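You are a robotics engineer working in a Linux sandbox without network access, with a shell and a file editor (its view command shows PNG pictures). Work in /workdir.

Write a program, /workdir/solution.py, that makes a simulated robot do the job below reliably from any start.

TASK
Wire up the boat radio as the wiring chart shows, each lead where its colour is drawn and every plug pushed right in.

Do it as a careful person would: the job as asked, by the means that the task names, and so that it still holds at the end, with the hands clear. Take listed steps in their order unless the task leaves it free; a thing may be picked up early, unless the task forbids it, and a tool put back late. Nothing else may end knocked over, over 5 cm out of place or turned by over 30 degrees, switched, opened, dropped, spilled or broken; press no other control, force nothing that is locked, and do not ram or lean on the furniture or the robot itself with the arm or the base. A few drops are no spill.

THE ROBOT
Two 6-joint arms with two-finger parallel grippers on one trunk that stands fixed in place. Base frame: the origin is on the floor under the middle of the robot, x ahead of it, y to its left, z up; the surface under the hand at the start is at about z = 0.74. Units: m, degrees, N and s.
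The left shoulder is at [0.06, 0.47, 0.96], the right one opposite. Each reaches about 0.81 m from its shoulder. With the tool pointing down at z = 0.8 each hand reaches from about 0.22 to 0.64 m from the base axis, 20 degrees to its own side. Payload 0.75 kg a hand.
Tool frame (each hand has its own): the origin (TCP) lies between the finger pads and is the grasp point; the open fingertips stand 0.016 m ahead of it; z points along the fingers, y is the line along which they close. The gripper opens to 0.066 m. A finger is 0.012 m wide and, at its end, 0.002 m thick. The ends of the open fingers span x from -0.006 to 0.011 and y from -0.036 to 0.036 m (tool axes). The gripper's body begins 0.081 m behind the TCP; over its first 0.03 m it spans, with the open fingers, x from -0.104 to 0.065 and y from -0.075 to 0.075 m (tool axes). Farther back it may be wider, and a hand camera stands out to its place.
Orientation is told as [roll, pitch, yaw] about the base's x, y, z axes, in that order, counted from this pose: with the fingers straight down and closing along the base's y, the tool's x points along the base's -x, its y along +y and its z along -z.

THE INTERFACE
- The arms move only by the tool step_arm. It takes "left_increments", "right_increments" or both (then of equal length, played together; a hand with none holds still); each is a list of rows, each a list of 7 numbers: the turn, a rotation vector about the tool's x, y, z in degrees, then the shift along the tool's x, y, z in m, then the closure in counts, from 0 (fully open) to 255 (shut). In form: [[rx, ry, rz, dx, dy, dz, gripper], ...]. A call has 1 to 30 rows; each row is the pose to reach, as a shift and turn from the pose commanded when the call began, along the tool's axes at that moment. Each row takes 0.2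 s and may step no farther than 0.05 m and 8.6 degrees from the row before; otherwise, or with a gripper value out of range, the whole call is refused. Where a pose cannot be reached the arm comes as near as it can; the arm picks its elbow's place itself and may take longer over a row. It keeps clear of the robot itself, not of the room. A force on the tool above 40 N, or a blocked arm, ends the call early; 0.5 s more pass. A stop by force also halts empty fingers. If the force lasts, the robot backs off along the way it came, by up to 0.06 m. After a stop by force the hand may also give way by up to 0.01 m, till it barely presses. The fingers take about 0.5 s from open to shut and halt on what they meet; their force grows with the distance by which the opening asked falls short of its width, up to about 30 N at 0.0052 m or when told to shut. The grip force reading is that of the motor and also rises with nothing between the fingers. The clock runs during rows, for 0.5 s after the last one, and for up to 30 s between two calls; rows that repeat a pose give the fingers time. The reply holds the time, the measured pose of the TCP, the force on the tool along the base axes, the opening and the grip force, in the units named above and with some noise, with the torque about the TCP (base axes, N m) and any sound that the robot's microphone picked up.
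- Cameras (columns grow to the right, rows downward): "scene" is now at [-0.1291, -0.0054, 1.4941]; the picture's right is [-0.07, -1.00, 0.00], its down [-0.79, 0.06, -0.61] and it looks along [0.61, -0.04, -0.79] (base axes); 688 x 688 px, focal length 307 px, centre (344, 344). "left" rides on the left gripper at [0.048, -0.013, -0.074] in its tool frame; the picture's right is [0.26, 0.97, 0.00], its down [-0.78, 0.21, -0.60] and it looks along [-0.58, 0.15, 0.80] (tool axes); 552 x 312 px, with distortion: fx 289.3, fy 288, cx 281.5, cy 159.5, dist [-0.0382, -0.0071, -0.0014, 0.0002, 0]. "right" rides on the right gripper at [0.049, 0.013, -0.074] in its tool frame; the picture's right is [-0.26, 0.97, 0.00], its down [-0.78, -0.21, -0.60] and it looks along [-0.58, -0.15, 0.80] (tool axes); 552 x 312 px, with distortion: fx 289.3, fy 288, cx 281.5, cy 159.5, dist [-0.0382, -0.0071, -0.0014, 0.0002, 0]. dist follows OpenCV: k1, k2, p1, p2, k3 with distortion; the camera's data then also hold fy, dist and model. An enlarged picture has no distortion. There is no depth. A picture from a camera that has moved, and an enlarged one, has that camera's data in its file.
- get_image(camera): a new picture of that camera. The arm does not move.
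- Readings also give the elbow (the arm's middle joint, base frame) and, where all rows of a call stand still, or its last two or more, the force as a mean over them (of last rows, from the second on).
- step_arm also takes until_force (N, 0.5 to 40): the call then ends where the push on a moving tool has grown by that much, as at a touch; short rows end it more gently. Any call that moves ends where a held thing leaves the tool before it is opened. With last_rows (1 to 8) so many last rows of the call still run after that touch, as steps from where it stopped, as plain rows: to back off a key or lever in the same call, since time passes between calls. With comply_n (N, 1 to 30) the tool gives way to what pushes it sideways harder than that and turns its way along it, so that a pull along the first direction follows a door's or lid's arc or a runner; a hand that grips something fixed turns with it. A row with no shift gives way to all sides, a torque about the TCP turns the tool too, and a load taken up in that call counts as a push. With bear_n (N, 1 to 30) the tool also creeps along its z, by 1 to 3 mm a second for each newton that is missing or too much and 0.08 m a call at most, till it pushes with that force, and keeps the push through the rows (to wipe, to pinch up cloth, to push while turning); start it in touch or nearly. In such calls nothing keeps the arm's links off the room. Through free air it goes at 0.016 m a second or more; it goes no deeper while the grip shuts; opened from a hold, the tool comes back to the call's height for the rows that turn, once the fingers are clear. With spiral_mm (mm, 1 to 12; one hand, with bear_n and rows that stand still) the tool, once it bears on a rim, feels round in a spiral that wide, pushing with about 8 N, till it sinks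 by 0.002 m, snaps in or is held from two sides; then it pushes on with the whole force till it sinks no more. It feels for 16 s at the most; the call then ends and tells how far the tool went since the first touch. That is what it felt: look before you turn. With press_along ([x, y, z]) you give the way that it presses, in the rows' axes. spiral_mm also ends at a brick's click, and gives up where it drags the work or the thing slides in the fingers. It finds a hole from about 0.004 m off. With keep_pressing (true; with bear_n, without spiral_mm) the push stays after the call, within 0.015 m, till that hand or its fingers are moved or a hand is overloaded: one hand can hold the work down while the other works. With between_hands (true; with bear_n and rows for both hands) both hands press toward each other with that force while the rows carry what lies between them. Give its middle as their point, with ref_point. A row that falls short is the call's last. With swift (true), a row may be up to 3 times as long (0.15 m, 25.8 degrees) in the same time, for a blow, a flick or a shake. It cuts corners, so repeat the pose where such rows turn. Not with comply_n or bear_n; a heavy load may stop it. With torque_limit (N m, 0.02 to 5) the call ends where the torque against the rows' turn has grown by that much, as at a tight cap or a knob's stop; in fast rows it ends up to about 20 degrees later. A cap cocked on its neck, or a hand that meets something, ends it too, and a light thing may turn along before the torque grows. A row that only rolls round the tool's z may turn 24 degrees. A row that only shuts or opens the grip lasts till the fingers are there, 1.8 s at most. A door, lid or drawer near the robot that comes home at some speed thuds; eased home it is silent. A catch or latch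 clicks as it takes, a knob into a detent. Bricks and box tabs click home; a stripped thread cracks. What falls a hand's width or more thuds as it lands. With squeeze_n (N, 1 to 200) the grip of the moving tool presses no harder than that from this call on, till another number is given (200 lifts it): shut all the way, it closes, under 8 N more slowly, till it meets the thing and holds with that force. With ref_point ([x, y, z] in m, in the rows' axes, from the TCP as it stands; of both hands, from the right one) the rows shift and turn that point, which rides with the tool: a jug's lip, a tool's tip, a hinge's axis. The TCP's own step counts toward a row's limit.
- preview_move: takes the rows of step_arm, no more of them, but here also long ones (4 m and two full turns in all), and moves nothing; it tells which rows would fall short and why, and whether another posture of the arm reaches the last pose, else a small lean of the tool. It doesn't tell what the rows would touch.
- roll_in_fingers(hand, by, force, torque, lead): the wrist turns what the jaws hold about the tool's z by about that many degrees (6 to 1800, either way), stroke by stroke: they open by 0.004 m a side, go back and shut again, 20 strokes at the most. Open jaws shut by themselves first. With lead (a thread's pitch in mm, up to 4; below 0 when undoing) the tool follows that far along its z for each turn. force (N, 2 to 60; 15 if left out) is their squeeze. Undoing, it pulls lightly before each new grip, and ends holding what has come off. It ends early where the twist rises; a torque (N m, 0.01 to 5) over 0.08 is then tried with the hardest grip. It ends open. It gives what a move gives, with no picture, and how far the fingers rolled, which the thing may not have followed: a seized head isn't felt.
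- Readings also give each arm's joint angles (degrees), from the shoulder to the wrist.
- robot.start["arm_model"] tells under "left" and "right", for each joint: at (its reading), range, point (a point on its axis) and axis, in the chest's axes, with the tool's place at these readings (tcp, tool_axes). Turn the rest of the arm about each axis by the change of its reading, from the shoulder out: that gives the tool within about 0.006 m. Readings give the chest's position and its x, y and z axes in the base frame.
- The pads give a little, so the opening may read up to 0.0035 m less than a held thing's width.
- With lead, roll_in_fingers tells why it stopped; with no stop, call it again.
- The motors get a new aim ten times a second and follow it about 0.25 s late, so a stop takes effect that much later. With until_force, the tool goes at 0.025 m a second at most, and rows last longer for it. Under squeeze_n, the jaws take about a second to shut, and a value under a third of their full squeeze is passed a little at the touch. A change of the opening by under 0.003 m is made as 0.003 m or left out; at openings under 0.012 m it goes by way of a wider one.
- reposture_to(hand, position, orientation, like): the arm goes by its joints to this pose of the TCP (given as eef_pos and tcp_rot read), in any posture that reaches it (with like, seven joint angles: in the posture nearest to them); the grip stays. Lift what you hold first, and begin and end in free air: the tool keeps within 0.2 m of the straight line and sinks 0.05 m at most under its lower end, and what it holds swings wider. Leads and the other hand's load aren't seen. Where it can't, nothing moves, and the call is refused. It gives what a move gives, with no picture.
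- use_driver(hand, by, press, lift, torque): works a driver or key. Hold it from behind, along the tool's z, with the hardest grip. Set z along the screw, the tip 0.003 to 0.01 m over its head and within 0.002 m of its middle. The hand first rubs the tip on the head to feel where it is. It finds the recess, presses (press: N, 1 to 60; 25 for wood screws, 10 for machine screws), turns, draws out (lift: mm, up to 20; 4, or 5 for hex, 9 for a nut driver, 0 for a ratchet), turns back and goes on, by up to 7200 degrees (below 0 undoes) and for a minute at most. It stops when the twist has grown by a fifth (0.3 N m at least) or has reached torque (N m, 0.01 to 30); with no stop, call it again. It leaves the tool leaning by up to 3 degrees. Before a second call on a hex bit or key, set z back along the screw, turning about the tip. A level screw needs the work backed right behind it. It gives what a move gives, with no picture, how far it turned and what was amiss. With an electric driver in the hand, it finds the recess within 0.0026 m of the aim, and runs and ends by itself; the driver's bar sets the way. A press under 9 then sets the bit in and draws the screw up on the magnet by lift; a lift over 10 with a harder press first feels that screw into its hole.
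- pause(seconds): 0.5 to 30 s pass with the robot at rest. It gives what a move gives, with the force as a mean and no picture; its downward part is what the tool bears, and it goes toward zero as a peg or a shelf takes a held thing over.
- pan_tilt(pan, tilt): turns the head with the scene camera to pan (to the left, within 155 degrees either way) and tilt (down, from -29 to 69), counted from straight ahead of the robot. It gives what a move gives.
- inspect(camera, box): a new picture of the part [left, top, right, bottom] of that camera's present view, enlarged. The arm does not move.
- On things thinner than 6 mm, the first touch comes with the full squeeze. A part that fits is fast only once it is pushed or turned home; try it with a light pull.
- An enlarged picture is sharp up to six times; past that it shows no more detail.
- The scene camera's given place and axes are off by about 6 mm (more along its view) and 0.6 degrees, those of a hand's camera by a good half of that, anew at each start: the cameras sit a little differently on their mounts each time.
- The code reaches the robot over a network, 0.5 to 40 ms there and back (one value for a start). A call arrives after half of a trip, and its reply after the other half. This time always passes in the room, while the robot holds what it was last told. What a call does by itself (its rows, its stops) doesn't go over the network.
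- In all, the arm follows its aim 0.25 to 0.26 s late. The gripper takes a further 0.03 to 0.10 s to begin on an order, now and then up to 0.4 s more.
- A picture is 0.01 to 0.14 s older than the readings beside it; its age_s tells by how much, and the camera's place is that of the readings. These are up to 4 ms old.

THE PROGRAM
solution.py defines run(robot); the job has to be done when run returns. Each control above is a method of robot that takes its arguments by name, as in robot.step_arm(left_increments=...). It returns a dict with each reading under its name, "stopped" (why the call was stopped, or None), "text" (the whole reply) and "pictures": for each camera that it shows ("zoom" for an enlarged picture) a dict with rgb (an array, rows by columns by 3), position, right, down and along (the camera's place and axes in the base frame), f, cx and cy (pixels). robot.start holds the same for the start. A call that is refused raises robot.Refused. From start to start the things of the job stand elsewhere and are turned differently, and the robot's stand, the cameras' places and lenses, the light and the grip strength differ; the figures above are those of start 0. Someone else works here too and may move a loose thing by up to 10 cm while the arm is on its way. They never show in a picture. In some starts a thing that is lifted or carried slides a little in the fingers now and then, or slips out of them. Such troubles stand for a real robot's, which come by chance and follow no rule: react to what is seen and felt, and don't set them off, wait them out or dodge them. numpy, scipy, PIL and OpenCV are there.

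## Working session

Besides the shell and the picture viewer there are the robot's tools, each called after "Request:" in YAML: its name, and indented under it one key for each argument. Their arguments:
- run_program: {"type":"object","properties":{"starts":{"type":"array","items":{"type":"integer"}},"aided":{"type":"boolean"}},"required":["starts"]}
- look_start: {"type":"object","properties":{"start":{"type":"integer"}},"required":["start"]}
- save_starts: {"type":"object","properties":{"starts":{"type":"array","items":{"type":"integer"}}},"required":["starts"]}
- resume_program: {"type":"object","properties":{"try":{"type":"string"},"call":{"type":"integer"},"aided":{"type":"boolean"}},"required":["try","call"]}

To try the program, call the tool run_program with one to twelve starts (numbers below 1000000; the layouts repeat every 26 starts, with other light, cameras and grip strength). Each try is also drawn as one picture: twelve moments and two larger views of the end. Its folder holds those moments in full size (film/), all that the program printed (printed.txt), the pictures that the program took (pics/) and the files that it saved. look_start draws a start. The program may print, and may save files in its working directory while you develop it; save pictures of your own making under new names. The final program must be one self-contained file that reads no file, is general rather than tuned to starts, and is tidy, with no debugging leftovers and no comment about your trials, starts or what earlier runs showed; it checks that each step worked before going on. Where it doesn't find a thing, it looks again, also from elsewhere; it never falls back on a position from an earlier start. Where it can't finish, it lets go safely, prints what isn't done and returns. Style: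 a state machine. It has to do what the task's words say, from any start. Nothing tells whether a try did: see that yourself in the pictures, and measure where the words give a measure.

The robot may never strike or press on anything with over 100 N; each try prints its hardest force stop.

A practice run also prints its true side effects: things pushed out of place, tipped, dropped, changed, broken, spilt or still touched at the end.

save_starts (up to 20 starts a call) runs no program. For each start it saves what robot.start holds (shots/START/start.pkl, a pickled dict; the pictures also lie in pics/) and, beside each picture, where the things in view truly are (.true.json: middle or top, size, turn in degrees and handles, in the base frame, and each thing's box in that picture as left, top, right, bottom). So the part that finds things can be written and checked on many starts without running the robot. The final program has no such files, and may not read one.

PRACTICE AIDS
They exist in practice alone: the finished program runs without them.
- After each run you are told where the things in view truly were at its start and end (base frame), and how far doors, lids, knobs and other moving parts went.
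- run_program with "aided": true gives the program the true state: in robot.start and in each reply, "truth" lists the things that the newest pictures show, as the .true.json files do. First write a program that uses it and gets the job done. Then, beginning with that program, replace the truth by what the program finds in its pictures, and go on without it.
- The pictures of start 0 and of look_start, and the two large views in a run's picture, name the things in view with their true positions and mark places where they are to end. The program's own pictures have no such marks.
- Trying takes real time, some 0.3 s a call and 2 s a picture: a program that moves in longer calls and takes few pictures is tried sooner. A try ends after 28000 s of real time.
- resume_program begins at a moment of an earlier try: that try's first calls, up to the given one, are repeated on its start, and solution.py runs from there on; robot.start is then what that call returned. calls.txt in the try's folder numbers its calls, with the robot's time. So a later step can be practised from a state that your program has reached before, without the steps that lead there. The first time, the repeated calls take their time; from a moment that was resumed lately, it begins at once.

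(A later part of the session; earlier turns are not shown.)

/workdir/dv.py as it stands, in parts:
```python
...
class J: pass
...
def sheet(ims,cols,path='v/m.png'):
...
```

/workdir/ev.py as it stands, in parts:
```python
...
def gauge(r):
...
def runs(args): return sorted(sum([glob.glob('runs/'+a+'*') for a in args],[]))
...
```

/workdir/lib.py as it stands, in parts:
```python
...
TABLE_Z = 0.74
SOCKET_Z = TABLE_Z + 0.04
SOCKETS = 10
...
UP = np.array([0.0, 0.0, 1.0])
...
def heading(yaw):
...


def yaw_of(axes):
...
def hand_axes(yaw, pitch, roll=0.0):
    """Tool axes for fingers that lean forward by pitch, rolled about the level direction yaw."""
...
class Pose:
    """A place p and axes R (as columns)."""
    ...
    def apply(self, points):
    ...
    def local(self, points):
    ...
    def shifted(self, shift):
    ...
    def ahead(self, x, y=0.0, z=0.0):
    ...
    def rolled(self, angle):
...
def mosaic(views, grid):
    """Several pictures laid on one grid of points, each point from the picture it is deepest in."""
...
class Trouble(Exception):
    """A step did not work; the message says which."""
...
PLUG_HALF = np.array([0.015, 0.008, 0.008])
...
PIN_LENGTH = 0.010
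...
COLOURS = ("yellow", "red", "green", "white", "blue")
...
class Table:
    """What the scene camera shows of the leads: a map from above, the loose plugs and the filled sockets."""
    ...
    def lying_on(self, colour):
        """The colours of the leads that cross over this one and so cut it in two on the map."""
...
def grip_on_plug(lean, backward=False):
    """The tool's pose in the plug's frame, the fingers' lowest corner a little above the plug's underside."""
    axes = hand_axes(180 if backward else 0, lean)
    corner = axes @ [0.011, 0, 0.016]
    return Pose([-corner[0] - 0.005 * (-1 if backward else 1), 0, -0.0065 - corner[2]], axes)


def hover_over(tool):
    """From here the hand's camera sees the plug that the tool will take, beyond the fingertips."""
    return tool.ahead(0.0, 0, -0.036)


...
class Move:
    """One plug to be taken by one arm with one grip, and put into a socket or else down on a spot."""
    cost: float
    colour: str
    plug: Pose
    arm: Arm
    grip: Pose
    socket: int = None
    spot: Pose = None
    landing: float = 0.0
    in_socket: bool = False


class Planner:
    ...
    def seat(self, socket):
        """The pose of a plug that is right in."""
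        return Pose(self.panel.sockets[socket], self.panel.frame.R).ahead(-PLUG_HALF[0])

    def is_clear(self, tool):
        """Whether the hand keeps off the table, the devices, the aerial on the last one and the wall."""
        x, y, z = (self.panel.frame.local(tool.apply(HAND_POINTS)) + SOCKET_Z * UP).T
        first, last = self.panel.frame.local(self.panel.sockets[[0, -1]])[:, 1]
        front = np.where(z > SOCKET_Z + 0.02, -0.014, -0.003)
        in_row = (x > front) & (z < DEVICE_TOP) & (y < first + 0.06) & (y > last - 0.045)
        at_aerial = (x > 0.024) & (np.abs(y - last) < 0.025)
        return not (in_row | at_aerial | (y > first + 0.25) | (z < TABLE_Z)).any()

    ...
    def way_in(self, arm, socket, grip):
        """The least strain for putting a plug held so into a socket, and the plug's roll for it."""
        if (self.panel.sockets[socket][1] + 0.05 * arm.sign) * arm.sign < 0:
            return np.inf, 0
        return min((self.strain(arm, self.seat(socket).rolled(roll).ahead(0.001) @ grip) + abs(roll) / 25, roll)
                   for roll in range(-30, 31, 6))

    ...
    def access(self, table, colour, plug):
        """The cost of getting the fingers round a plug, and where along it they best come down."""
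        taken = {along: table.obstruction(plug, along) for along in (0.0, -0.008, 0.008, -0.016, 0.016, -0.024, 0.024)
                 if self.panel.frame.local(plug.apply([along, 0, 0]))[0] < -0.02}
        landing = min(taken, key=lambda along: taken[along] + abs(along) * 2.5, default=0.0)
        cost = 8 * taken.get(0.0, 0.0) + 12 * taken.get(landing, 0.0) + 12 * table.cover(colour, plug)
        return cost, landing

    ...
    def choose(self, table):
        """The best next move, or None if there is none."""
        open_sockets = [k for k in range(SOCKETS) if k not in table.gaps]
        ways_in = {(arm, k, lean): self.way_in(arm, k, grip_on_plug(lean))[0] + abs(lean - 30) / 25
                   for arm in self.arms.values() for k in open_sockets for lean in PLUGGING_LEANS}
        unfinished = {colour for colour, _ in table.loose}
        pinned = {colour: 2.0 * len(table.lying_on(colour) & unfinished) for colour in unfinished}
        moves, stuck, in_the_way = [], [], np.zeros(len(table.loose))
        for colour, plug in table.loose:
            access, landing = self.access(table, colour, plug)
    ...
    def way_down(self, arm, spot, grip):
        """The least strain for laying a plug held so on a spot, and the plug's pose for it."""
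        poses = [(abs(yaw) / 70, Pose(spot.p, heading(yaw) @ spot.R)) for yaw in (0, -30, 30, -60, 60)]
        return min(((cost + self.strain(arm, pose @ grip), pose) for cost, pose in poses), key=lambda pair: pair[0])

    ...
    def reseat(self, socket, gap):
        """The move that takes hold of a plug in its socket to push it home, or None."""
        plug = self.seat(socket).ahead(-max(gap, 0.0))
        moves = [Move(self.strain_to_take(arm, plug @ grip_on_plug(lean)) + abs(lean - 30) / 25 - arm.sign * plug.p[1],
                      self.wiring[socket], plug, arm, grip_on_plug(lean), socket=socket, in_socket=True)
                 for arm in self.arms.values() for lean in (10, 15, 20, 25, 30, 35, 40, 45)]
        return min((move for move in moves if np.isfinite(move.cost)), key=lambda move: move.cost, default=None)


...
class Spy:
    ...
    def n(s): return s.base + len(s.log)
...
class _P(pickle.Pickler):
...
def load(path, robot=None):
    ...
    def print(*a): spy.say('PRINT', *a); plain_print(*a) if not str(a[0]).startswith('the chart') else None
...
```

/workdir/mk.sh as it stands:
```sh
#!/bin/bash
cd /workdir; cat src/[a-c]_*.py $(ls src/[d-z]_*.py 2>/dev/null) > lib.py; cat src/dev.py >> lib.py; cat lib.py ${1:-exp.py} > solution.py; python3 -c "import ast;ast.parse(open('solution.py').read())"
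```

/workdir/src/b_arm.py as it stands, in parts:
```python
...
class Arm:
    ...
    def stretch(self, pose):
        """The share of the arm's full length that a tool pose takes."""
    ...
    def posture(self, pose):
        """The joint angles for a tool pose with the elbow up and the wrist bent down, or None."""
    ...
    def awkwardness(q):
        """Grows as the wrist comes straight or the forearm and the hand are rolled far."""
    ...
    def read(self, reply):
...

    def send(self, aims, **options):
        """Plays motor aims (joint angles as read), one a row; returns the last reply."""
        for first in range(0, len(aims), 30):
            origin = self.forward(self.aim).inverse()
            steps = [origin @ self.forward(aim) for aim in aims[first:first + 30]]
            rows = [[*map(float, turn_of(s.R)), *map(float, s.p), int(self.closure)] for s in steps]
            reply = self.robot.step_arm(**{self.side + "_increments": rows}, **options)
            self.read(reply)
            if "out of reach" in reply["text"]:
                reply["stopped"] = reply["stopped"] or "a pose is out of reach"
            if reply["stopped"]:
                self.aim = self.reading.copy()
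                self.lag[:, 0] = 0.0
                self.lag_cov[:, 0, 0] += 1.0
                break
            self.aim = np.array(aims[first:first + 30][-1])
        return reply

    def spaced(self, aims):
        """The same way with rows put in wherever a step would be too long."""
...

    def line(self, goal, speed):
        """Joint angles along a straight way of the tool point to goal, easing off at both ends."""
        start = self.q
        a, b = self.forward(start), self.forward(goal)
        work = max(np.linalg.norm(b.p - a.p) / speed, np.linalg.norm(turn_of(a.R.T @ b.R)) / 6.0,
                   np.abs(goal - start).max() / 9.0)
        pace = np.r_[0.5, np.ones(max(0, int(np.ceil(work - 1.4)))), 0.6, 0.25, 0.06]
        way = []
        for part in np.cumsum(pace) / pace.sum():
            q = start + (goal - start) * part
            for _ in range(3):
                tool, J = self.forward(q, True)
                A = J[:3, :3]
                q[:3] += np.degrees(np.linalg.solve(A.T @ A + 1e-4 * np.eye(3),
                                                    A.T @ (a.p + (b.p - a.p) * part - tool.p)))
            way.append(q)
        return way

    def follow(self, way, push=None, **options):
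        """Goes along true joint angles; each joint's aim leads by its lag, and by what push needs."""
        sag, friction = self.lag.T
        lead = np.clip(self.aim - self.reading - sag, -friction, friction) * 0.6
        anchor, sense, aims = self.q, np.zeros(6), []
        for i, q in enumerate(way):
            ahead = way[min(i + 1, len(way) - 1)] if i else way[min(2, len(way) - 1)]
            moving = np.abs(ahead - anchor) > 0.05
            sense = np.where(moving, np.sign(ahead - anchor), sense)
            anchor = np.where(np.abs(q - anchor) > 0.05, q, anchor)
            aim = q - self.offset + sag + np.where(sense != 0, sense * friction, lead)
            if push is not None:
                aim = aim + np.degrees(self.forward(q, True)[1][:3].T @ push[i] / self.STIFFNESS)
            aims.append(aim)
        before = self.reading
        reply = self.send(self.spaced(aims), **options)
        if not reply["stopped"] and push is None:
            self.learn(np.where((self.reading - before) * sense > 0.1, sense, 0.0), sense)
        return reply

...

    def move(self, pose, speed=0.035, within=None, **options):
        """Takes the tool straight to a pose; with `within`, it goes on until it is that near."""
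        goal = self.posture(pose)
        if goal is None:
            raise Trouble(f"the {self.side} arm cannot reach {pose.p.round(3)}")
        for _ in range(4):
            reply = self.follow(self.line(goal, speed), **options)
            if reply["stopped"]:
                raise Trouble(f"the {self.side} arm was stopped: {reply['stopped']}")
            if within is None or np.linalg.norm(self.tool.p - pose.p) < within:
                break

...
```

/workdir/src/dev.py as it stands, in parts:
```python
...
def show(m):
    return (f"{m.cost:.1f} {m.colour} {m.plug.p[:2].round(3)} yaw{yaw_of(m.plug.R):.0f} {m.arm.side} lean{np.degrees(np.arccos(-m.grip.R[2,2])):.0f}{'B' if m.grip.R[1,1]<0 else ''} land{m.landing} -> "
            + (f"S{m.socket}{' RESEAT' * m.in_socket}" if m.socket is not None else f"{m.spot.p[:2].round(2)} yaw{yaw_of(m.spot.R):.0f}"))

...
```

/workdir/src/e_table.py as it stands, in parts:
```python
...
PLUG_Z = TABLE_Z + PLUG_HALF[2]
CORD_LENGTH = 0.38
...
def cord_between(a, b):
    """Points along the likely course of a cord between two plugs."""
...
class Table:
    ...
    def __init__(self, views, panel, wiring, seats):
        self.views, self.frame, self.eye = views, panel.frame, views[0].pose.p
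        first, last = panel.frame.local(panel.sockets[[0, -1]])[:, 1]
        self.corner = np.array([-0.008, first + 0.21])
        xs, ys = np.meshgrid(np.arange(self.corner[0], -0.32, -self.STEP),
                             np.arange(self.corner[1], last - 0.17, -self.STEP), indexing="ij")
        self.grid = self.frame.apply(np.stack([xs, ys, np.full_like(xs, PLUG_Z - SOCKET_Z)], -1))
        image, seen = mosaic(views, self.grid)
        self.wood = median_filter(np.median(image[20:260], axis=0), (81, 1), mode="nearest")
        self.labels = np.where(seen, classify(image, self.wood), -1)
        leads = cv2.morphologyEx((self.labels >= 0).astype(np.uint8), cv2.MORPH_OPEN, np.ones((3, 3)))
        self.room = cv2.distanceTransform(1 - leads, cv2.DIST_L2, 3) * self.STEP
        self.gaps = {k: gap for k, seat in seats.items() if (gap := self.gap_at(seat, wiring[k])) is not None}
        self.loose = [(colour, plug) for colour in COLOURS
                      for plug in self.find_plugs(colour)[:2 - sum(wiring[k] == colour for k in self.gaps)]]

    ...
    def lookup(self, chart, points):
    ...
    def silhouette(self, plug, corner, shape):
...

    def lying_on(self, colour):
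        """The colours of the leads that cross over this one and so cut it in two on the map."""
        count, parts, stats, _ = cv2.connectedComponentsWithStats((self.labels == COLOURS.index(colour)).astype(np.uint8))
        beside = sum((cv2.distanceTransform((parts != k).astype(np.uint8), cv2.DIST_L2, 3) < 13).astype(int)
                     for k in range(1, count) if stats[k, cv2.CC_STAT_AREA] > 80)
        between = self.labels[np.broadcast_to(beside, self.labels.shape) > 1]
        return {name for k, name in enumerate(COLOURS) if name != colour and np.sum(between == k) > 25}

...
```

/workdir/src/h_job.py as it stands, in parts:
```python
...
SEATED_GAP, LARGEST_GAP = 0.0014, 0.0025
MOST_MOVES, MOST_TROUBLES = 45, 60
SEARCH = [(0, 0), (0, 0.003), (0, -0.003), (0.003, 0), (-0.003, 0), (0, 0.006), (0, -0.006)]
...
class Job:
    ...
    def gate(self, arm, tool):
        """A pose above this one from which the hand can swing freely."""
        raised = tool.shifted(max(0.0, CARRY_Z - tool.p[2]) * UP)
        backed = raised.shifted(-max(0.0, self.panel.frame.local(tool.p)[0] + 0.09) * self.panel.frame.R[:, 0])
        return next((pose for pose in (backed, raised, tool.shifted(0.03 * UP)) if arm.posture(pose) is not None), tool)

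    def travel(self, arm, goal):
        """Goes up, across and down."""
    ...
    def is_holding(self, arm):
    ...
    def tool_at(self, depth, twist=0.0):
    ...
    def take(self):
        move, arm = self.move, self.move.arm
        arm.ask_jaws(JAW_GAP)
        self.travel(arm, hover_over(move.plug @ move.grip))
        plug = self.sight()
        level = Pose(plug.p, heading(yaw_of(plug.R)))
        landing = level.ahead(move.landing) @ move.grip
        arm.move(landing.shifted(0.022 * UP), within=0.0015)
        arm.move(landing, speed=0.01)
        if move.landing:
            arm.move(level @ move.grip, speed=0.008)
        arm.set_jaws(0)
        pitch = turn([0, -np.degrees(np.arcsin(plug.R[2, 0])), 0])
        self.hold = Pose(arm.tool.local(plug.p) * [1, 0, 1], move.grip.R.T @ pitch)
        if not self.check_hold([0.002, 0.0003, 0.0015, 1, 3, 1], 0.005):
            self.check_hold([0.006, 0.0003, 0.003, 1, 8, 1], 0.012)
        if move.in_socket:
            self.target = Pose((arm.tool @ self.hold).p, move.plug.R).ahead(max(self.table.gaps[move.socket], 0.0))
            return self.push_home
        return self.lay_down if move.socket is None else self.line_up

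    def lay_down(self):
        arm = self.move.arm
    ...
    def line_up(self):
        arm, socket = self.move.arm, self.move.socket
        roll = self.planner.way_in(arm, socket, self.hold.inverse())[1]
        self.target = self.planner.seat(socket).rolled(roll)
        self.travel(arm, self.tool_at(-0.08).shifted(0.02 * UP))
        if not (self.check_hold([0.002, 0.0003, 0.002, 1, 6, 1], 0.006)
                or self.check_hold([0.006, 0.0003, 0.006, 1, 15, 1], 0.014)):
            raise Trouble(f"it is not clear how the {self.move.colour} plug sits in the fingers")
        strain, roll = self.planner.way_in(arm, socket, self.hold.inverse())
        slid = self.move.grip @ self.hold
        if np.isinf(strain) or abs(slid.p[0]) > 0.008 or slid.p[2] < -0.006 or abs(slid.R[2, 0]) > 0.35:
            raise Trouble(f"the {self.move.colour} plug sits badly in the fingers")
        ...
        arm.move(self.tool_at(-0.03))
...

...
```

View /workdir/v/m.png

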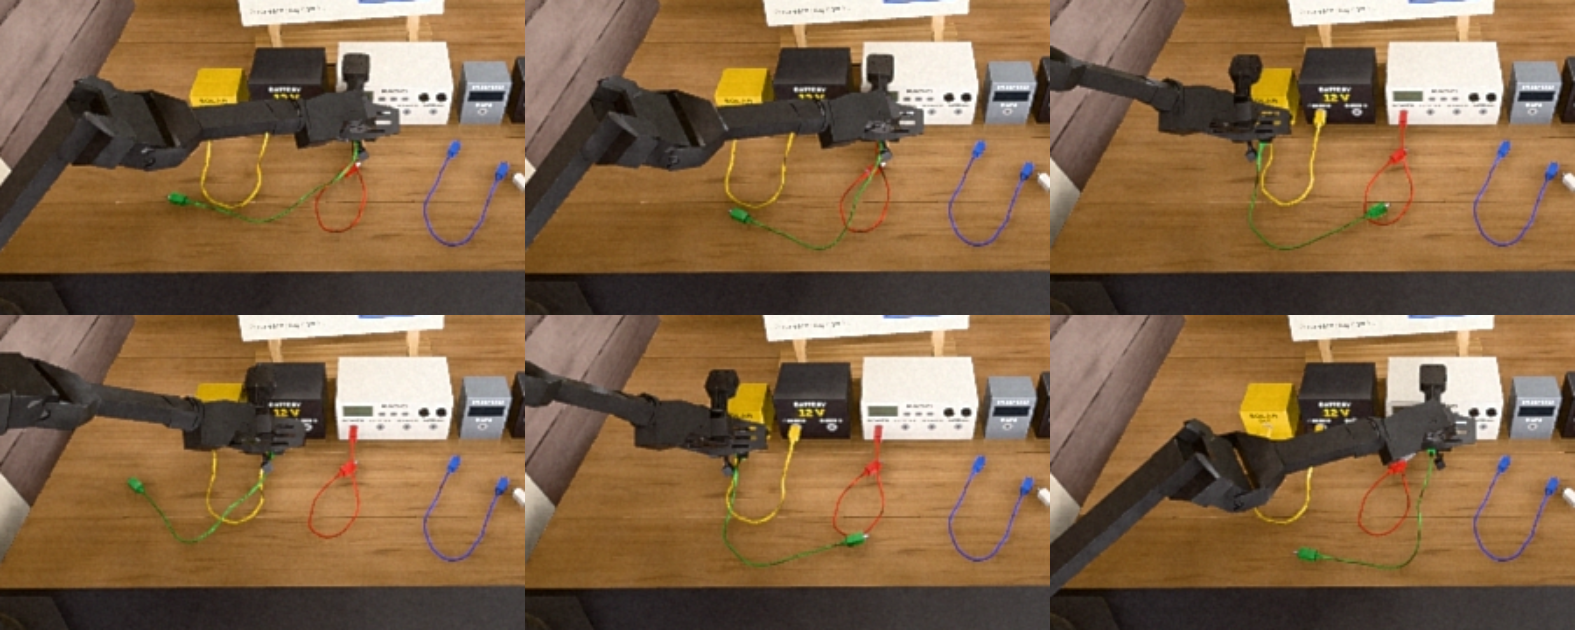

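```bash
cd /workdir && sed -n '/^ 152 .*take/,/^ 174 .*take/p' runs/021_start1/trace.txt | cut -c1-170; cat > t17.py <<'E'
from ev import *
ims=[]
for r in ['runs/020_start0','runs/020_start2','runs/021_start1','runs/021_start3']:
    G,job=gauge(r); log,notes=load(r+'/log.pkl'); n=[n for n in notes if n['kind']=='survey'][0]
    T=Table(n['views'],job.panel,job.wiring,{k:job.planner.seat(k) for k in range(10)})
    print(r,{c[0]:''.join(x[0] for x in T.lying_on(c)) for c in COLOURS if T.lying_on(c)})
    im=mosaic(n['views'],T.grid)[0][...,::-1]; pal=np.array([[0,255,255],[0,0,255],[0,200,0],[255,255,255],[255,80,0],[60,60,60]],np.uint8)
    ims+= [im[:,130:930],pal[T.labels][:,130:930]]
ims=[i[:310] for i in ims]
sheet(ims,2)
E
./mk.sh; python3 t17.py
```

```text
 152  219.1 take 2.4 yellow [0.424 0.188] yaw-36 left lean25 land-0.016 -> S0
 155  224.9   fit share 0.99 moved [-1.2 -1.   0.1] [-0.3  0.2  2.3] w 30.0 vs truth [0.9 3.3 0.1] 0.0 1.8
 160  230.5   fit share 0.93 moved [ 5.8 -0.2  1.4] [-0.1  1.7  0.1] w 14.8 vs truth [0.  4.1 0.6] 0.3 -1.1
 160  230.5 line_up 
 163  234.9   fit share 0.77 moved [0.2 0.1 0.3] [0.1 0.1 0.1] w 14.8 vs truth [0.  2.5 2.4] 0.2 -0.6
 163  234.9 PRINT line_up: the yellow plug sits badly in the fingers
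 163  234.9 recover 
 163  234.9 put_back 
 163  234.9 lay_down 
 166  240.9 let_go 
 169  245.6 survey 
 174  249.9   gaps 1:1.1 3:-0.3 8:-0.9 loose yrggwbb cpu 1.3
 174  249.9   true y0 r0 w0
 174  249.9 choose 
 174  249.9 take 0.9 yellow [0.423 0.162] yaw-58 left lean25 land0.0 -> S0
runs/020_start0 {'b': 'wy'}
runs/020_start2 {'y': 'b', 'g': 'r', 'b': 'y'}
runs/021_start1 {'r': 'y'}
runs/021_start3 {'y': 'b', 'r': 'g'}
```

View /workdir/v/m.png

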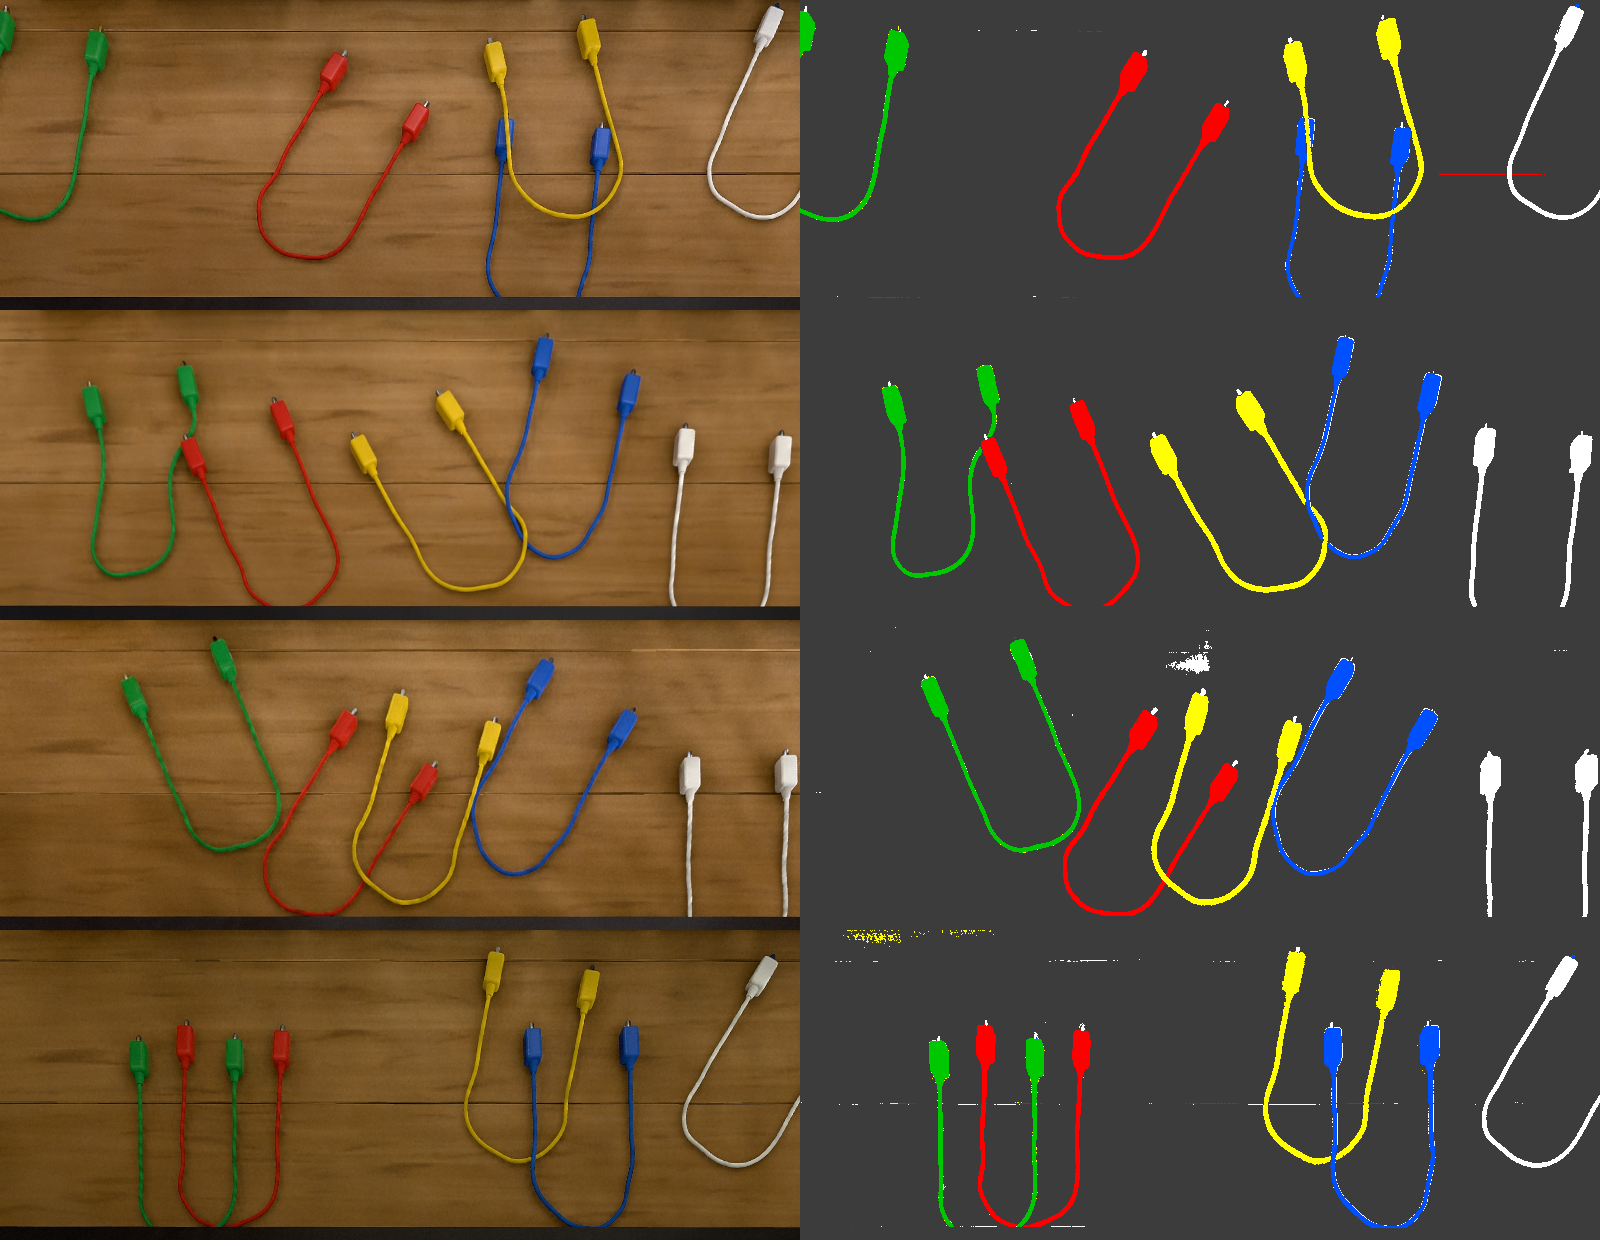

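```bash
cd /workdir && mkdir -p old/v2 && cp src/*.py old/v2/ && cat > src/g_plan.py <<'E'


# ---------------------------------------------------------------- what to do next

PLUGGING_LEANS = (30, 25, 35, 20)           # of the fingers from the vertical, toward the pin
DEVICE_TOP = TABLE_Z + 0.128
HOIST_Z = TABLE_Z + CORD_LENGTH + 0.09
STAND_OFF = 0.09
HAND_POINTS = np.array([[x, side * y, z] for side in (-1, 1) for x, y, z in (
    (-0.104, 0.028, -0.09), (-0.104, 0.0, -0.09), (-0.104, 0.028, -0.14), (-0.104, 0.0, -0.14), (-0.05, 0.028, -0.095),
    (-0.022, 0.075, -0.065), (0.022, 0.075, -0.065), (-0.022, 0.075, -0.1), (0.065, 0.025, -0.07),
    (-0.016, 0.042, -0.04), (0.022, 0.042, -0.04), (-0.002, 0.018, 0.016), (0.011, 0.018, 0.016))])


def grip_on_plug(lean, backward=False):
    """The tool's pose in the plug's frame, the fingers' lowest corner a little above the plug's underside."""
    axes = hand_axes(180 if backward else 0, lean)
    corner = axes @ [0.011, 0, 0.016]
    return Pose([-corner[0] - 0.005 * (-1 if backward else 1), 0, -0.0065 - corner[2]], axes)


def hover_over(tool):
    """From here the hand's camera sees the plug that the tool will take, beyond the fingertips."""
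    return tool.ahead(0.0, 0, -0.036)


def trailing(other, place):
    """How a plug comes to lie at a place when its cord runs to the plug `other`."""
    away = place - other.apply([-0.15, 0, 0])
    return Pose(place, heading(0.72 * np.degrees(np.arctan2(away[1], away[0]))))


def apart(a, b):
    return float(np.hypot(*(a - b)[:2]))


def cheapest(options):
    """Of tuples that begin with their cost, the cheapest."""
    return min(options, key=lambda option: option[0])


@dataclass
class Move:
    """One plug to be taken by one arm with one grip, and put into a socket or else down on a spot.

    With a `tail`, the whole lead is lifted clear on the way and its other plug is let down at that place.
    """
    cost: float
    colour: str
    plug: Pose
    arm: Arm
    grip: Pose
    landing: float = 0.0
    socket: int = None
    spot: Pose = None
    tail: np.ndarray = None
    in_socket: bool = False


class Planner:
    """Chooses the next move. A lead is drawn out from the others before it is plugged in, and is finished
    before the next is begun, so that no two cords hook."""

    def __init__(self, arms, panel, wiring):
        self.arms, self.panel, self.wiring = arms, panel, wiring
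        self.failures, self.relays = [], Counter()
        self.ends = panel.frame.local(panel.sockets[[0, -1]])[:, 1]
        self.entries = {(arm, k, lean): self.way_in(arm, k, grip_on_plug(lean))[0] + abs(lean - 30) / 25
                        for arm in arms.values() for k in range(SOCKETS) for lean in PLUGGING_LEANS}
        self.grid = panel.frame.apply([[x, y, PLUG_Z - SOCKET_Z] for x in np.arange(-0.23, -0.08, 0.02)
                                       for y in np.arange(self.ends[1] - 0.08, self.ends[0] + 0.15, 0.025)])

    def seat(self, socket):
        """The pose of a plug that is right in."""
        return Pose(self.panel.sockets[socket], self.panel.frame.R).ahead(-PLUG_HALF[0])

    def sockets_of(self, colour):
        return [k for k in range(SOCKETS) if self.wiring[k] == colour]

    # ------------------------------------------------ what the arms can do

    def is_clear(self, tool):
        """Whether the hand keeps off the table, the devices, the aerial on the last one and the wall."""
        x, y, z = (self.panel.frame.local(tool.apply(HAND_POINTS)) + SOCKET_Z * UP).T
        first, last = self.ends
        front = np.where(z > SOCKET_Z + 0.02, -0.014, -0.003)
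        in_row = (x > front) & (z < DEVICE_TOP) & (y < first + 0.06) & (y > last - 0.045)
        at_aerial = (x > 0.024) & (np.abs(y - last) < 0.025)
        return not (in_row | at_aerial | (y > first + 0.25) | (z < TABLE_Z)).any()

    def strain(self, arm, *tools):
        """How awkward the worst of these tool poses is; infinite if one is out of reach or not clear."""
        worst = 0.0
        for tool in tools:
            if np.isinf(worst) or not self.is_clear(tool):
                return np.inf
            worst = max(worst, arm.awkwardness(arm.posture(tool)) + max(0.0, arm.stretch(tool) - 0.95) * 30)
        return worst

    def strain_to_take(self, arm, tool):
        return self.strain(arm, tool, hover_over(tool))

    def way_in(self, arm, socket, grip):
        """The least strain for putting a plug held so into a socket, and the plug's roll for it."""
        best = np.inf, 0
        if self.panel.sockets[socket][1] * arm.sign > -0.05:
            for roll in sorted(range(-30, 31, 6), key=abs):
                plug = self.seat(socket).rolled(roll)
                if abs(roll) / 25 < best[0]:
                    strain = self.strain(arm, plug.ahead(0.001) @ grip, plug.ahead(-STAND_OFF).shifted(0.02 * UP) @ grip)
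                    best = min(best, (strain + abs(roll) / 25, roll))
        return best

    def way_down(self, arm, spot, grip):
        """The least strain for laying a plug held so on a spot, and the plug's pose for it."""
        poses = [(abs(yaw) / 70, Pose(spot.p, heading(yaw) @ spot.R)) for yaw in (0, -30, 30, -60, 60)]
        return cheapest((cost + self.strain_to_take(arm, pose @ grip), pose) for cost, pose in poses)

    def way_up(self, arm, place):
        """The least strain for letting a lead hang over a place, and the tool's pose for it."""
        outward = np.degrees(np.arctan2(*(place - arm.points[1])[1::-1]))
        best = np.inf, None
        for extra, share, lean in ((0.0, 0.0, 60), (0.1, 0.0, 45), (0.2, 0.3, 68), (0.4, 0.6, 78)):
            if extra < best[0]:
                yaw = share * outward
                tool = Pose([*place[:2], HOIST_Z] + heading(yaw) @ [0.045, 0, 0], hand_axes(yaw, lean))
                best = cheapest([best, (extra + self.strain(arm, tool), tool)])
        return best

    def hoist_near(self, arm, place):
        """A tool pose that lifts a lead from as near over a place as the arm can."""
        nearest = sorted(self.grid, key=lambda other: apart(other, place))
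        return next(tool for strain, tool in (self.way_up(arm, other) for other in nearest) if strain < 1.5)

    def onward(self, spot, sockets, limit):
        """The least strain, if under limit, for taking a plug from a spot into one of these sockets."""
        for strain, arm, lean in sorted(((strain, arm, lean) for (arm, k, lean), strain in self.entries.items()
                                         if k in sockets), key=lambda entry: entry[0]):
            if strain < limit and (strain := strain + self.strain_to_take(arm, spot @ grip_on_plug(lean))) < limit:
                limit, found = strain, True
                return limit
        return np.inf

    # ------------------------------------------------ the table

    def places(self, table, colour):
        """Places on the table, each with a cost for being near another lead or near the table's edge."""
        room = table.lookup(table.room(colour), self.grid)
        costs = 5 * np.clip((0.06 - room) / 0.05, 0, 1) + 25 * np.maximum(0, -0.19 - self.panel.frame.local(self.grid)[:, 0])
        return list(zip(costs, self.grid))

    def other_end(self, table, colour, plug):
        ends = [self.seat(k) for k in self.sockets_of(colour) if k in table.gaps]
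        return (ends + [other for name, other in table.loose if name == colour and other is not plug] + [plug])[0]

    def access(self, table, colour, plug):
        """The cost of getting the fingers round a plug, and where along it they best come down."""
        taken = {along: table.obstruction(plug, along) for along in (0.0, -0.008, 0.008, -0.016, 0.016, -0.024, 0.024)
                 if self.panel.frame.local(plug.apply([along, 0, 0]))[0] < -0.02}
        landing = min(taken, key=lambda along: taken[along] + abs(along) * 4, default=0.0)
        cost = 8 * taken.get(0.0, 0.0) + 12 * taken.get(landing, 0.0) + 12 * table.cover(colour, plug)
        return cost, landing

    def order(self, table):
        """The unfinished leads, the best to do next first: those on top, and those that will cover few plugs."""
        plugs = {colour: [plug for name, plug in table.loose if name == colour] for colour, _ in table.loose}
        courses = {colour: cord_between(*map(self.seat, self.sockets_of(colour)))[:, :2] for colour in COLOURS}
        burial = {(over, colour): np.array([np.clip((0.045 - np.linalg.norm(course - plug.p[:2], axis=1).min()) / 0.03, 0, 1)
                                            for plug in plugs[colour]])
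                  for over, course in courses.items() for colour in plugs}
        on_top = {colour: table.lying_on(colour) for colour in plugs}

        def hindrance(colour, later):
            covered = np.max([burial[over, colour] * (over != colour and over not in later) for over in COLOURS], axis=0)
            return 5 * covered.min() + covered.mean() + 2 * len(on_top[colour] & later)

        def outlook(leads):
            return min((hindrance(colour, leads - {colour}) + outlook(leads - {colour}) for colour in leads), default=0.0)

        def cost(colour):
            later = set(plugs) - {colour}
            begun = any(k in table.gaps for k in self.sockets_of(colour))
            return (min(self.access(table, colour, plug)[0] for plug in plugs[colour]) + 2 * len(on_top[colour] & later)
                    + outlook(later) - 30 * begun + sum(move.colour == colour for move in self.failures) ** 2 / 2)

        return sorted(plugs, key=cost)

    # ------------------------------------------------ moves

    def choose(self, table):
        """The best next move, or None if there is none."""
        for colour in self.order(table):
            best = None
            for way, extra in ((self.to_socket, 0.0), (self.to_spot, 3.0 + 1.5 * self.relays[colour])):
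                for plug in (plug for name, plug in table.loose if name == colour):
                    access, landing = self.access(table, colour, plug)
                    move = way(table, colour, plug, (best.cost if best else 60.0) - access - extra)
                    best = replace(move, cost=move.cost + access + extra, landing=landing) if move else best
            if best:
                return best
        return None

    def grasp(self, colour, plug, arm, grip, extra):
        """The move that takes a plug so; it costs the more, the more often much the same move has failed."""
        setbacks = sum(1.0 + 2.0 * (np.allclose(old.grip.R, grip.R) and old.arm is arm) for old in self.failures
                       if old.colour == colour and apart(old.plug.p, plug.p) < 0.02)
        return Move(self.strain_to_take(arm, plug @ grip) + setbacks + extra, colour, plug, arm, grip)

    def tail_for(self, table, colour, arm, held, side, sockets=()):
        """The cost and the place for letting a lead's hanging plug down to one side of where the held one goes."""
        options = [(cost + 12 * abs(apart(place, held.p) - 0.29), place) for cost, place in self.places(table, colour)
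                   if 0.2 < apart(place, held.p) < 0.35 and (place - held.p)[1] * side > 0.12]
        best = np.inf, None
        for cost, place in sorted(options, key=lambda option: option[0]):
            if cost < best[0] and (cost := cost + self.way_up(arm, place)[0]) < best[0]:
                cost += min(self.onward(trailing(held, place), sockets, best[0] - cost), 6.0) if sockets else 0.0
                best = cheapest([best, (cost, place)])
        return best

    def to_socket(self, table, colour, plug, limit):
        """The cheapest move under limit that takes a plug straight into a socket, or None."""
        free = [k for k in self.sockets_of(colour) if k not in table.gaps]
        best = None
        for arm, socket in itertools.product(self.arms.values(), free):
            moves = [self.grasp(colour, plug, arm, grip_on_plug(lean), self.entries[arm, socket, lean])
                     for lean in PLUGGING_LEANS if self.entries[arm, socket, lean] < limit]
            move = min(moves, key=lambda move: move.cost, default=None)
            if move and move.cost < limit and len(free) == 2:
                other = sum(free) - socket
                cost, move.tail = self.tail_for(table, colour, arm, self.seat(socket), np.sign(socket - other), [other])
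                move.cost += cost
            if move and move.cost < limit:
                best, limit = replace(move, socket=socket), move.cost
        return best

    def spots(self, table, colour, plug, lifted=False):
        """Poses for a plug to wait at, turned as its cord will turn it; with costs, the cheapest first."""
        other = self.other_end(table, colour, plug)
        sockets = [self.seat(k).p for k in self.sockets_of(colour) if k not in table.gaps]
        found = []
        for cost, place in self.places(table, colour):
            cost += 3 * min((apart(place, socket) for socket in sockets), default=0.0)
            if lifted:
                found += [(cost, Pose(place, heading(yaw))) for yaw in (-55, 55)]
            elif apart(place, other.p) < CORD_LENGTH - 0.03:
                cramped = np.clip((0.14 - apart(place, other.apply([-0.15, 0, 0]))) / 0.08, 0, 1)
                found.append((cost + 3 * cramped + apart(place, plug.p), trailing(other, place)))
        return sorted(found, key=lambda option: option[0])

    def to_spot(self, table, colour, plug, limit):
        """The cheapest move under limit that lays a plug where an arm can take it into a socket, or None."""
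        free = [k for k in self.sockets_of(colour) if k not in table.gaps]
        grips = [(grip_on_plug(lean), abs(lean - 20) / 40) for lean in (40, 30, 20, 10, 0)]
        if len(free) < 2:
            grips += [(grip_on_plug(lean, True), 0.8) for lean in (25, 10, 0)]
        takes = [self.grasp(colour, plug, arm, *grip) for arm in self.arms.values() for grip in grips if limit > 0]
        takes = sorted((take for take in takes if take.cost < limit), key=lambda take: take.cost)
        best = None
        for cost, spot in self.spots(table, colour, plug, len(free) == 2) if takes else []:
            if cost + takes[0].cost > limit:
                break
            cost += 3 * (apart(spot.p, plug.p) < 0.05)
            cost += self.onward(spot, free, limit - cost - takes[0].cost)
            for take in (take for take in takes if cost + take.cost < limit):
                strain, laid = self.way_down(take.arm, spot, take.grip)
                move = replace(take, cost=cost + take.cost + strain, spot=laid)
                if move.cost < limit and len(free) == 2:
                    tail_cost, move.tail = self.tail_for(table, colour, take.arm, spot, -np.sign(yaw_of(spot.R)))
                    move.cost += 0.6 * tail_cost
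                if move.cost < limit:
                    best, limit = move, move.cost
        return best

    def reseat(self, socket, gap):
        """The move that takes hold of a plug in its socket to push it home, or None."""
        plug = self.seat(socket).ahead(-max(gap, 0.0))
        moves = [self.grasp(self.wiring[socket], plug, arm, grip_on_plug(lean), abs(lean - 30) / 25 - arm.sign * plug.p[1])
                 for arm in self.arms.values() for lean in range(10, 50, 5)]
        best = min(moves, key=lambda move: move.cost)
        return replace(best, socket=socket, in_socket=True) if np.isfinite(best.cost) else None
E
python3 - <<'E'
p='src/g_plan.py'; s=open(p).read()
a=s.index('    def onward('); b=s.index('    # ------------------------------------------------ the table')
s=s[:a]+'''    def onward(self, spot, sockets, limit):
        """The least strain for taking a plug from a spot into one of these sockets; infinite if over limit."""
        best = np.inf
        for arm, lean in itertools.product(self.arms.values(), PLUGGING_LEANS):
            entry = min(self.entries[arm, k, lean] for k in sockets)
            if entry < min(best, limit):
                best = min(best, entry + self.strain_to_take(arm, spot @ grip_on_plug(lean)))
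        return best

'''+s[b:]
open(p,'w').write(s)

p='src/e_table.py'; s=open(p).read()
s=s.replace('''        leads = cv2.morphologyEx((self.labels >= 0).astype(np.uint8), cv2.MORPH_OPEN, np.ones((3, 3)))
        self.room = cv2.distanceTransform(1 - leads, cv2.DIST_L2, 3) * self.STEP
''','''        self.masks = {colour: cv2.morphologyEx((self.labels == k).astype(np.uint8), cv2.MORPH_OPEN, np.ones((3, 3))) > 0
                      for k, colour in enumerate(COLOURS)}
''')
s=s.replace('''        self.loose = [(colour, plug)''','''        self.hanging = self.taken_by({wiring[k] for k in self.gaps}) & (xs > -0.12)
        self.loose = [(colour, plug)''')
a=s.index('    def lying_on(')
s=s[:a]+'''    def taken_by(self, colours):
        return sum((self.masks[colour] for colour in colours), np.zeros(self.labels.shape, int)) > 0

    def room(self, colour):
        """For each point of the map, how far it is from the leads of the other colours."""
        return cv2.distanceTransform(np.uint8(~self.taken_by(set(COLOURS) - {colour})), cv2.DIST_L2, 3) * self.STEP

    def lying_on(self, colour):
        """The colours of the leads that cross over this one and so cut it in two on the map."""
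        count, parts, stats, _ = cv2.connectedComponentsWithStats((self.labels == COLOURS.index(colour)).astype(np.uint8))
        beside = sum((cv2.distanceTransform((parts != k).astype(np.uint8), cv2.DIST_L2, 3) < 13).astype(int)
                     for k in range(1, count) if stats[k, cv2.CC_STAT_AREA] > 80)
        return {name for name, mask in self.masks.items() if name != colour and np.sum(mask & (beside > 1)) > 25}

    def obstruction(self, plug, along):
        """The share of the fingers' way, at this spot along a plug, that cords on the table or in the air take up."""
        low = [[along + x, side * y, z] for x in np.linspace(-0.012, 0.008, 11) for side in (-1, 1)
               for y in (0.010, 0.013, 0.016, 0.019) for z in (-0.005, 0.002, 0.010)]
        high = [[along + x - 0.5 * z, y, z] for x in np.linspace(-0.014, 0.010, 7) for y in np.linspace(-0.026, 0.026, 14)
                for z in (0.022, 0.032)]
        beside = cv2.dilate(self.silhouette(plug, [0, 0], self.labels.shape), np.ones((5, 5))) == 0
        return float(np.mean(self.lookup(self.taken_by(COLOURS) & beside, plug.apply(low)))
                     + 1.5 * np.mean(self.lookup(self.hanging & beside, plug.apply(high))))

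    def cover(self, colour, plug):
        """The share of a plug that other leads hide."""
        inside = cv2.erode(self.silhouette(plug, [0, 0], self.labels.shape), np.ones((3, 3))) > 0
        return float(np.sum(self.taken_by(set(COLOURS) - {colour}) & inside) / max(inside.sum(), 1))
'''
open(p,'w').write(s)

p='src/b_arm.py'; s=open(p).read()
s=s.replace('''    def line(self, goal, speed):
        """Joint angles along a straight way of the tool point to goal, easing off at both ends."""''','''    def line(self, goal, speed, easing):
        """Joint angles along a straight way of the tool point to goal, easing off over so many rows at both ends."""''')
s=s.replace("pace = np.r_[0.5, np.ones(max(0, int(np.ceil(work - 1.4)))), 0.6, 0.25, 0.06]","pace = np.convolve(np.r_[0.5, np.ones(max(0, int(np.ceil(work - 1.4)))), 0.6, 0.25, 0.06], np.ones(easing))")
s=s.replace("def move(self, pose, speed=0.035, within=None, **options):","def move(self, pose, speed=0.035, within=None, easing=1):")
s=s.replace("self.follow(self.line(goal, speed), **options)","self.follow(self.line(goal, speed, easing))")
s=s.replace("def follow(self, way, push=None, **options):","def follow(self, way, push=None):").replace("self.send(self.spaced(aims), **options)","self.send(self.spaced(aims))")
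s=s.replace("def send(self, aims, **options):","def send(self, aims):").replace(': rows}, **options)',': rows})')
open(p,'w').write(s)

p='src/h_job.py'; s=open(p).read()
s=s.replace("if arm.posture(pose) is not None), tool)","if arm.awkwardness(arm.posture(pose)) < 3), tool)")
s=s.replace('''        return self.lay_down if move.socket is None else self.line_up

    def lay_down''','''        return self.hoist if move.tail is not None else self.lay_down if move.socket is None else self.line_up

    def hoist(self):
        """Lifts the lead clear of the others, lets its hanging plug down on a free place and pays out the cord."""
        move, arm = self.move, self.move.arm
        over_tail = self.planner.way_up(arm, move.tail)[1]
        arm.move(self.gate(arm, arm.tool))
        for pose in (self.planner.hoist_near(arm, move.plug.p), over_tail, over_tail.shifted(-0.06 * UP)):
            arm.move(pose, speed=0.028, easing=SWING_ROWS)
            if not self.is_holding(arm):
                raise Trouble(f"the {move.colour} plug has left the fingers")
        goal = move.spot or self.planner.seat(move.socket).ahead(-STAND_OFF)
        halfway = Pose([*(0.4 * move.tail + 0.6 * goal.p)[:2], TABLE_Z + 0.29], hand_axes(yaw_of(goal.R) / 2, 45))
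        if self.planner.strain(arm, halfway) < 3:
            arm.move(halfway)
        return self.lay_down if move.socket is None else self.line_up

    def lay_down''')
s=s.replace("self.travel(arm, self.tool_at(-0.08).shifted(0.02 * UP))","self.travel(arm, self.tool_at(PIN_LENGTH - STAND_OFF).shifted(0.02 * UP))")
s=s.replace("MOST_MOVES, MOST_TROUBLES","SWING_ROWS = 6          # one swing of a hanging lead; easing over this long does not set it swinging\nMOST_MOVES, MOST_TROUBLES",1)
s=s.replace('''            arm.move(level @ move.grip, speed=0.008)
''','''            arm.move(level @ move.grip, speed=0.008)
        if arm.tool.p[2] - landing.p[2] > 0.008:
            raise Trouble(f"something keeps the fingers from getting round the {move.colour} plug")
''')
open(p,'w').write(s)
p='src/dev.py'; s=open(p).read()
s=s.replace('''yaw{yaw_of(m.spot.R):.0f}"))''','''yaw{yaw_of(m.spot.R):.0f}") + ('' if m.tail is None else f" tail{m.tail[:2].round(2)}"))''')
open(p,'w').write(s)
E
echo 'def run(robot): dev_run(robot, stop_after=20)' > exp.py; ./mk.sh
cat > t13.py <<'E'
from ev import *
for r in runs(sys.argv[2:]):
    G,job=gauge(r); log,notes=load(r+'/log.pkl'); print(r); W=job.wiring
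    t=time.time(); P=Planner(job.arms,job.panel,W); print('init %.1f'%(time.time()-t), {(a.side[0],k):round(min(P.entries[a,k,l] for l in PLUGGING_LEANS),1) for a in job.arms.values() for k in range(10) if np.isfinite(min(P.entries[a,k,l] for l in PLUGGING_LEANS))})
    for n in [n for n in notes if n['kind']=='survey'][::int(sys.argv[1])]:
        T=Table(n['views'],job.panel,W,{k:P.seat(k) for k in range(10)}); t=time.time(); m=P.choose(T)
        print(n['n'],''.join(map(str,T.gaps)),{c[0]:''.join(x[0] for x in T.lying_on(c)) for c in COLOURS if T.lying_on(c)},''.join(c[0] for c in P.order(T)),show(m) if m else None,'%.1fs'%(time.time()-t))
E
python3 t13.py 3 020 021
```

```text
runs/020_start0
init 0.1 {('l', 0): 0.2, ('l', 1): 0.0, ('l', 2): 0.0, ('l', 3): 0.0, ('l', 4): 0.4, ('r', 3): np.float64(0.6), ('r', 4): 0.0, ('r', 5): 0.0, ('r', 6): 0.0, ('r', 7): 0.0, ('r', 8): 0.2, ('r', 9): 1.0}
50  {'b': 'y'} yrgbw 5.3 yellow [ 0.455 -0.114] yaw16 right lean40 land0.0 -> [0.41 0.13] yaw55 tail[ 0.43 -0.17] 0.9s
124 38 {'b': 'y'} rwybg 0.0 red [ 0.392 -0.037] yaw-11 left lean30 land0.0 -> S2 0.3s
185 348 {'r': 'g', 'b': 'y'} rwgyb 1.8 red [ 0.398 -0.048] yaw-19 left lean30 land0.0 -> S2 0.3s
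254 3468 {'r': 'gy'} brwgy 1.0 blue [ 0.372 -0.221] yaw-16 right lean30 land0.0 -> S9 0.2s
325 134689 {'r': 'g', 'w': 'b'} ywgr 0.2 yellow [0.335 0.121] yaw-138 left lean25 land0.0 -> S0 0.2s
377 1345689 {'r': 'g', 'w': 'b'} ygr 0.2 yellow [0.335 0.121] yaw-137 left lean25 land0.0 -> S0 0.2s
404 1345689 {'r': 'g', 'w': 'b'} ygr 0.2 yellow [0.335 0.121] yaw-138 left lean25 land0.0 -> S0 0.2s
runs/020_start2
init 0.1 {('l', 0): 0.2, ('l', 1): 0.0, ('l', 2): 0.0, ('l', 3): 0.0, ('l', 4): 0.4, ('r', 3): 0.5, ('r', 4): 0.0, ('r', 5): 0.0, ('r', 6): 0.0, ('r', 7): 0.0, ('r', 8): 0.2, ('r', 9): 1.0}
42  {'y': 'b', 'g': 'r', 'b': 'y'} rbgwy 0.6 red [0.399 0.092] yaw21 left lean30 land0.0 -> S3 tail[0.39 0.35] 0.4s
137 268 {'y': 'b', 'g': 'r', 'b': 'y'} brwgy 1.0 blue [ 0.425 -0.254] yaw-14 right lean30 land0.0 -> S9 0.3s
221 25689 {'y': 'w', 'g': 'r', 'w': 'b', 'b': 'y'} rgy 0.8 red [0.362 0.181] yaw22 left lean30 land-0.008 -> S3 0.2s
314 12345689 {'y': 'bw', 'r': 'gy', 'g': 'y', 'w': 'b', 'b': 'wy'} yg 4.3 green [0.412 0.259] yaw76 left lean20 land0.0 -> [0.35 0.12] yaw66 0.3s
353 12345689 {'y': 'w', 'r': 'y', 'g': 'y', 'w': 'b', 'b': 'wy'} yg 7.7 green [0.418 0.   ] yaw12 right lean30 land-0.024 -> S7 0.2s
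386 12345689 {'y': 'w', 'r': 'y', 'g': 'y', 'w': 'b', 'b': 'y'} yg 7.2 green [0.445 0.015] yaw35 right lean30 land0.0 -> S7 0.2s
437 123456789 {'w': 'bg', 'b': 'g'} y 0.2 yellow [ 0.384 -0.078] yaw-46 left lean25 land0.0 -> S0 0.1s
runs/021_start1
init 0.1 {('l', 0): 0.2, ('l', 1): 0.0, ('l', 2): 0.0, ('l', 3): 0.0, ('l', 4): np.float64(0.5), ('r', 3): np.float64(0.6), ('r', 4): 0.0, ('r', 5): 0.0, ('r', 6): 0.0, ('r', 7): 0.0, ('r', 8): 0.2, ('r', 9): 1.0}
42  {'r': 'y'} ybwgr 0.3 yellow [ 0.422 -0.018] yaw-16 left lean30 land0.0 -> S1 tail[0.35 0.43] 0.3s
120 13 {'g': 'y'} rywbg 0.4 red [0.411 0.037] yaw-51 left lean25 land0.0 -> S2 0.2s
205 0138 {'g': 'y'} wrgb 3.9 white [ 0.382 -0.274] yaw33 right lean10 land0.0 -> [ 0.43 -0.05] yaw54 0.2s
285 012348 {'y': 'gr', 'r': 'g', 'g': 'yr'} wgb 4.0 white [ 0.382 -0.274] yaw33 right lean10 land0.0 -> [ 0.41 -0.05] yaw57 0.2s
370 01234568 {'y': 'gr', 'r': 'g', 'g': 'yr', 'b': 'w'} gb 6.4 green [0.3   0.067] yaw150 left lean25B land0.0 -> [0.29 0.15] yaw80 0.2s
463 012345689 {'g': 'r', 'w': 'b', 'b': 'w'} g 0.0 green [0.335 0.108] yaw36 right lean30 land0.0 -> S7 0.1s
580 012345689 {'r': 'y', 'g': 'r', 'w': 'b', 'b': 'w'} g 1.3 green [ 0.324 -0.055] yaw52 right lean25 land0.0 -> S7 0.1s
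runs/021_start3
init 0.1 {('l', 0): 0.2, ('l', 1): 0.0, ('l', 2): 0.0, ('l', 3): 0.0, ('l', 4): 0.4, ('r', 3): 0.5, ('r', 4): 0.0, ('r', 5): 0.0, ('r', 6): 0.0, ('r', 7): 0.0, ('r', 8): 0.2, ('r', 9): 1.0}
43  {'y': 'b', 'r': 'g'} bygrw 2.7 blue [ 0.394 -0.154] yaw3 right lean30 land0.0 -> S9 tail[ 0.29 -0.25] 0.4s
109 2 {'y': 'b', 'w': 'b'} rbygw 0.0 red [0.389 0.095] yaw10 left lean30 land0.0 -> S3 0.3s
172 23 {'g': 'y', 'w': 'b'} ybgw 1.3 yellow [0.288 0.122] yaw78 left lean30 land0.0 -> S1 tail[0.34 0.43] 0.3s
285 01234 {'w': 'b'} gbw 1.8 green [ 0.438 -0.013] yaw57 right lean30 land-0.008 -> S7 0.2s
325 01234 {'g': 'r', 'w': 'b'} gbw 0.3 green [ 0.475 -0.046] yaw-14 right lean30 land0.0 -> S7 0.2s
374 01234 {'g': 'r', 'w': 'b'} gbw 1.4 green [ 0.479 -0.039] yaw-14 right lean30 land-0.016 -> S7 0.2s
416 01234 {'g': 'r', 'w': 'b'} gbw 1.4 green [ 0.479 -0.039] yaw-13 right lean30 land-0.016 -> S7 0.2s
```

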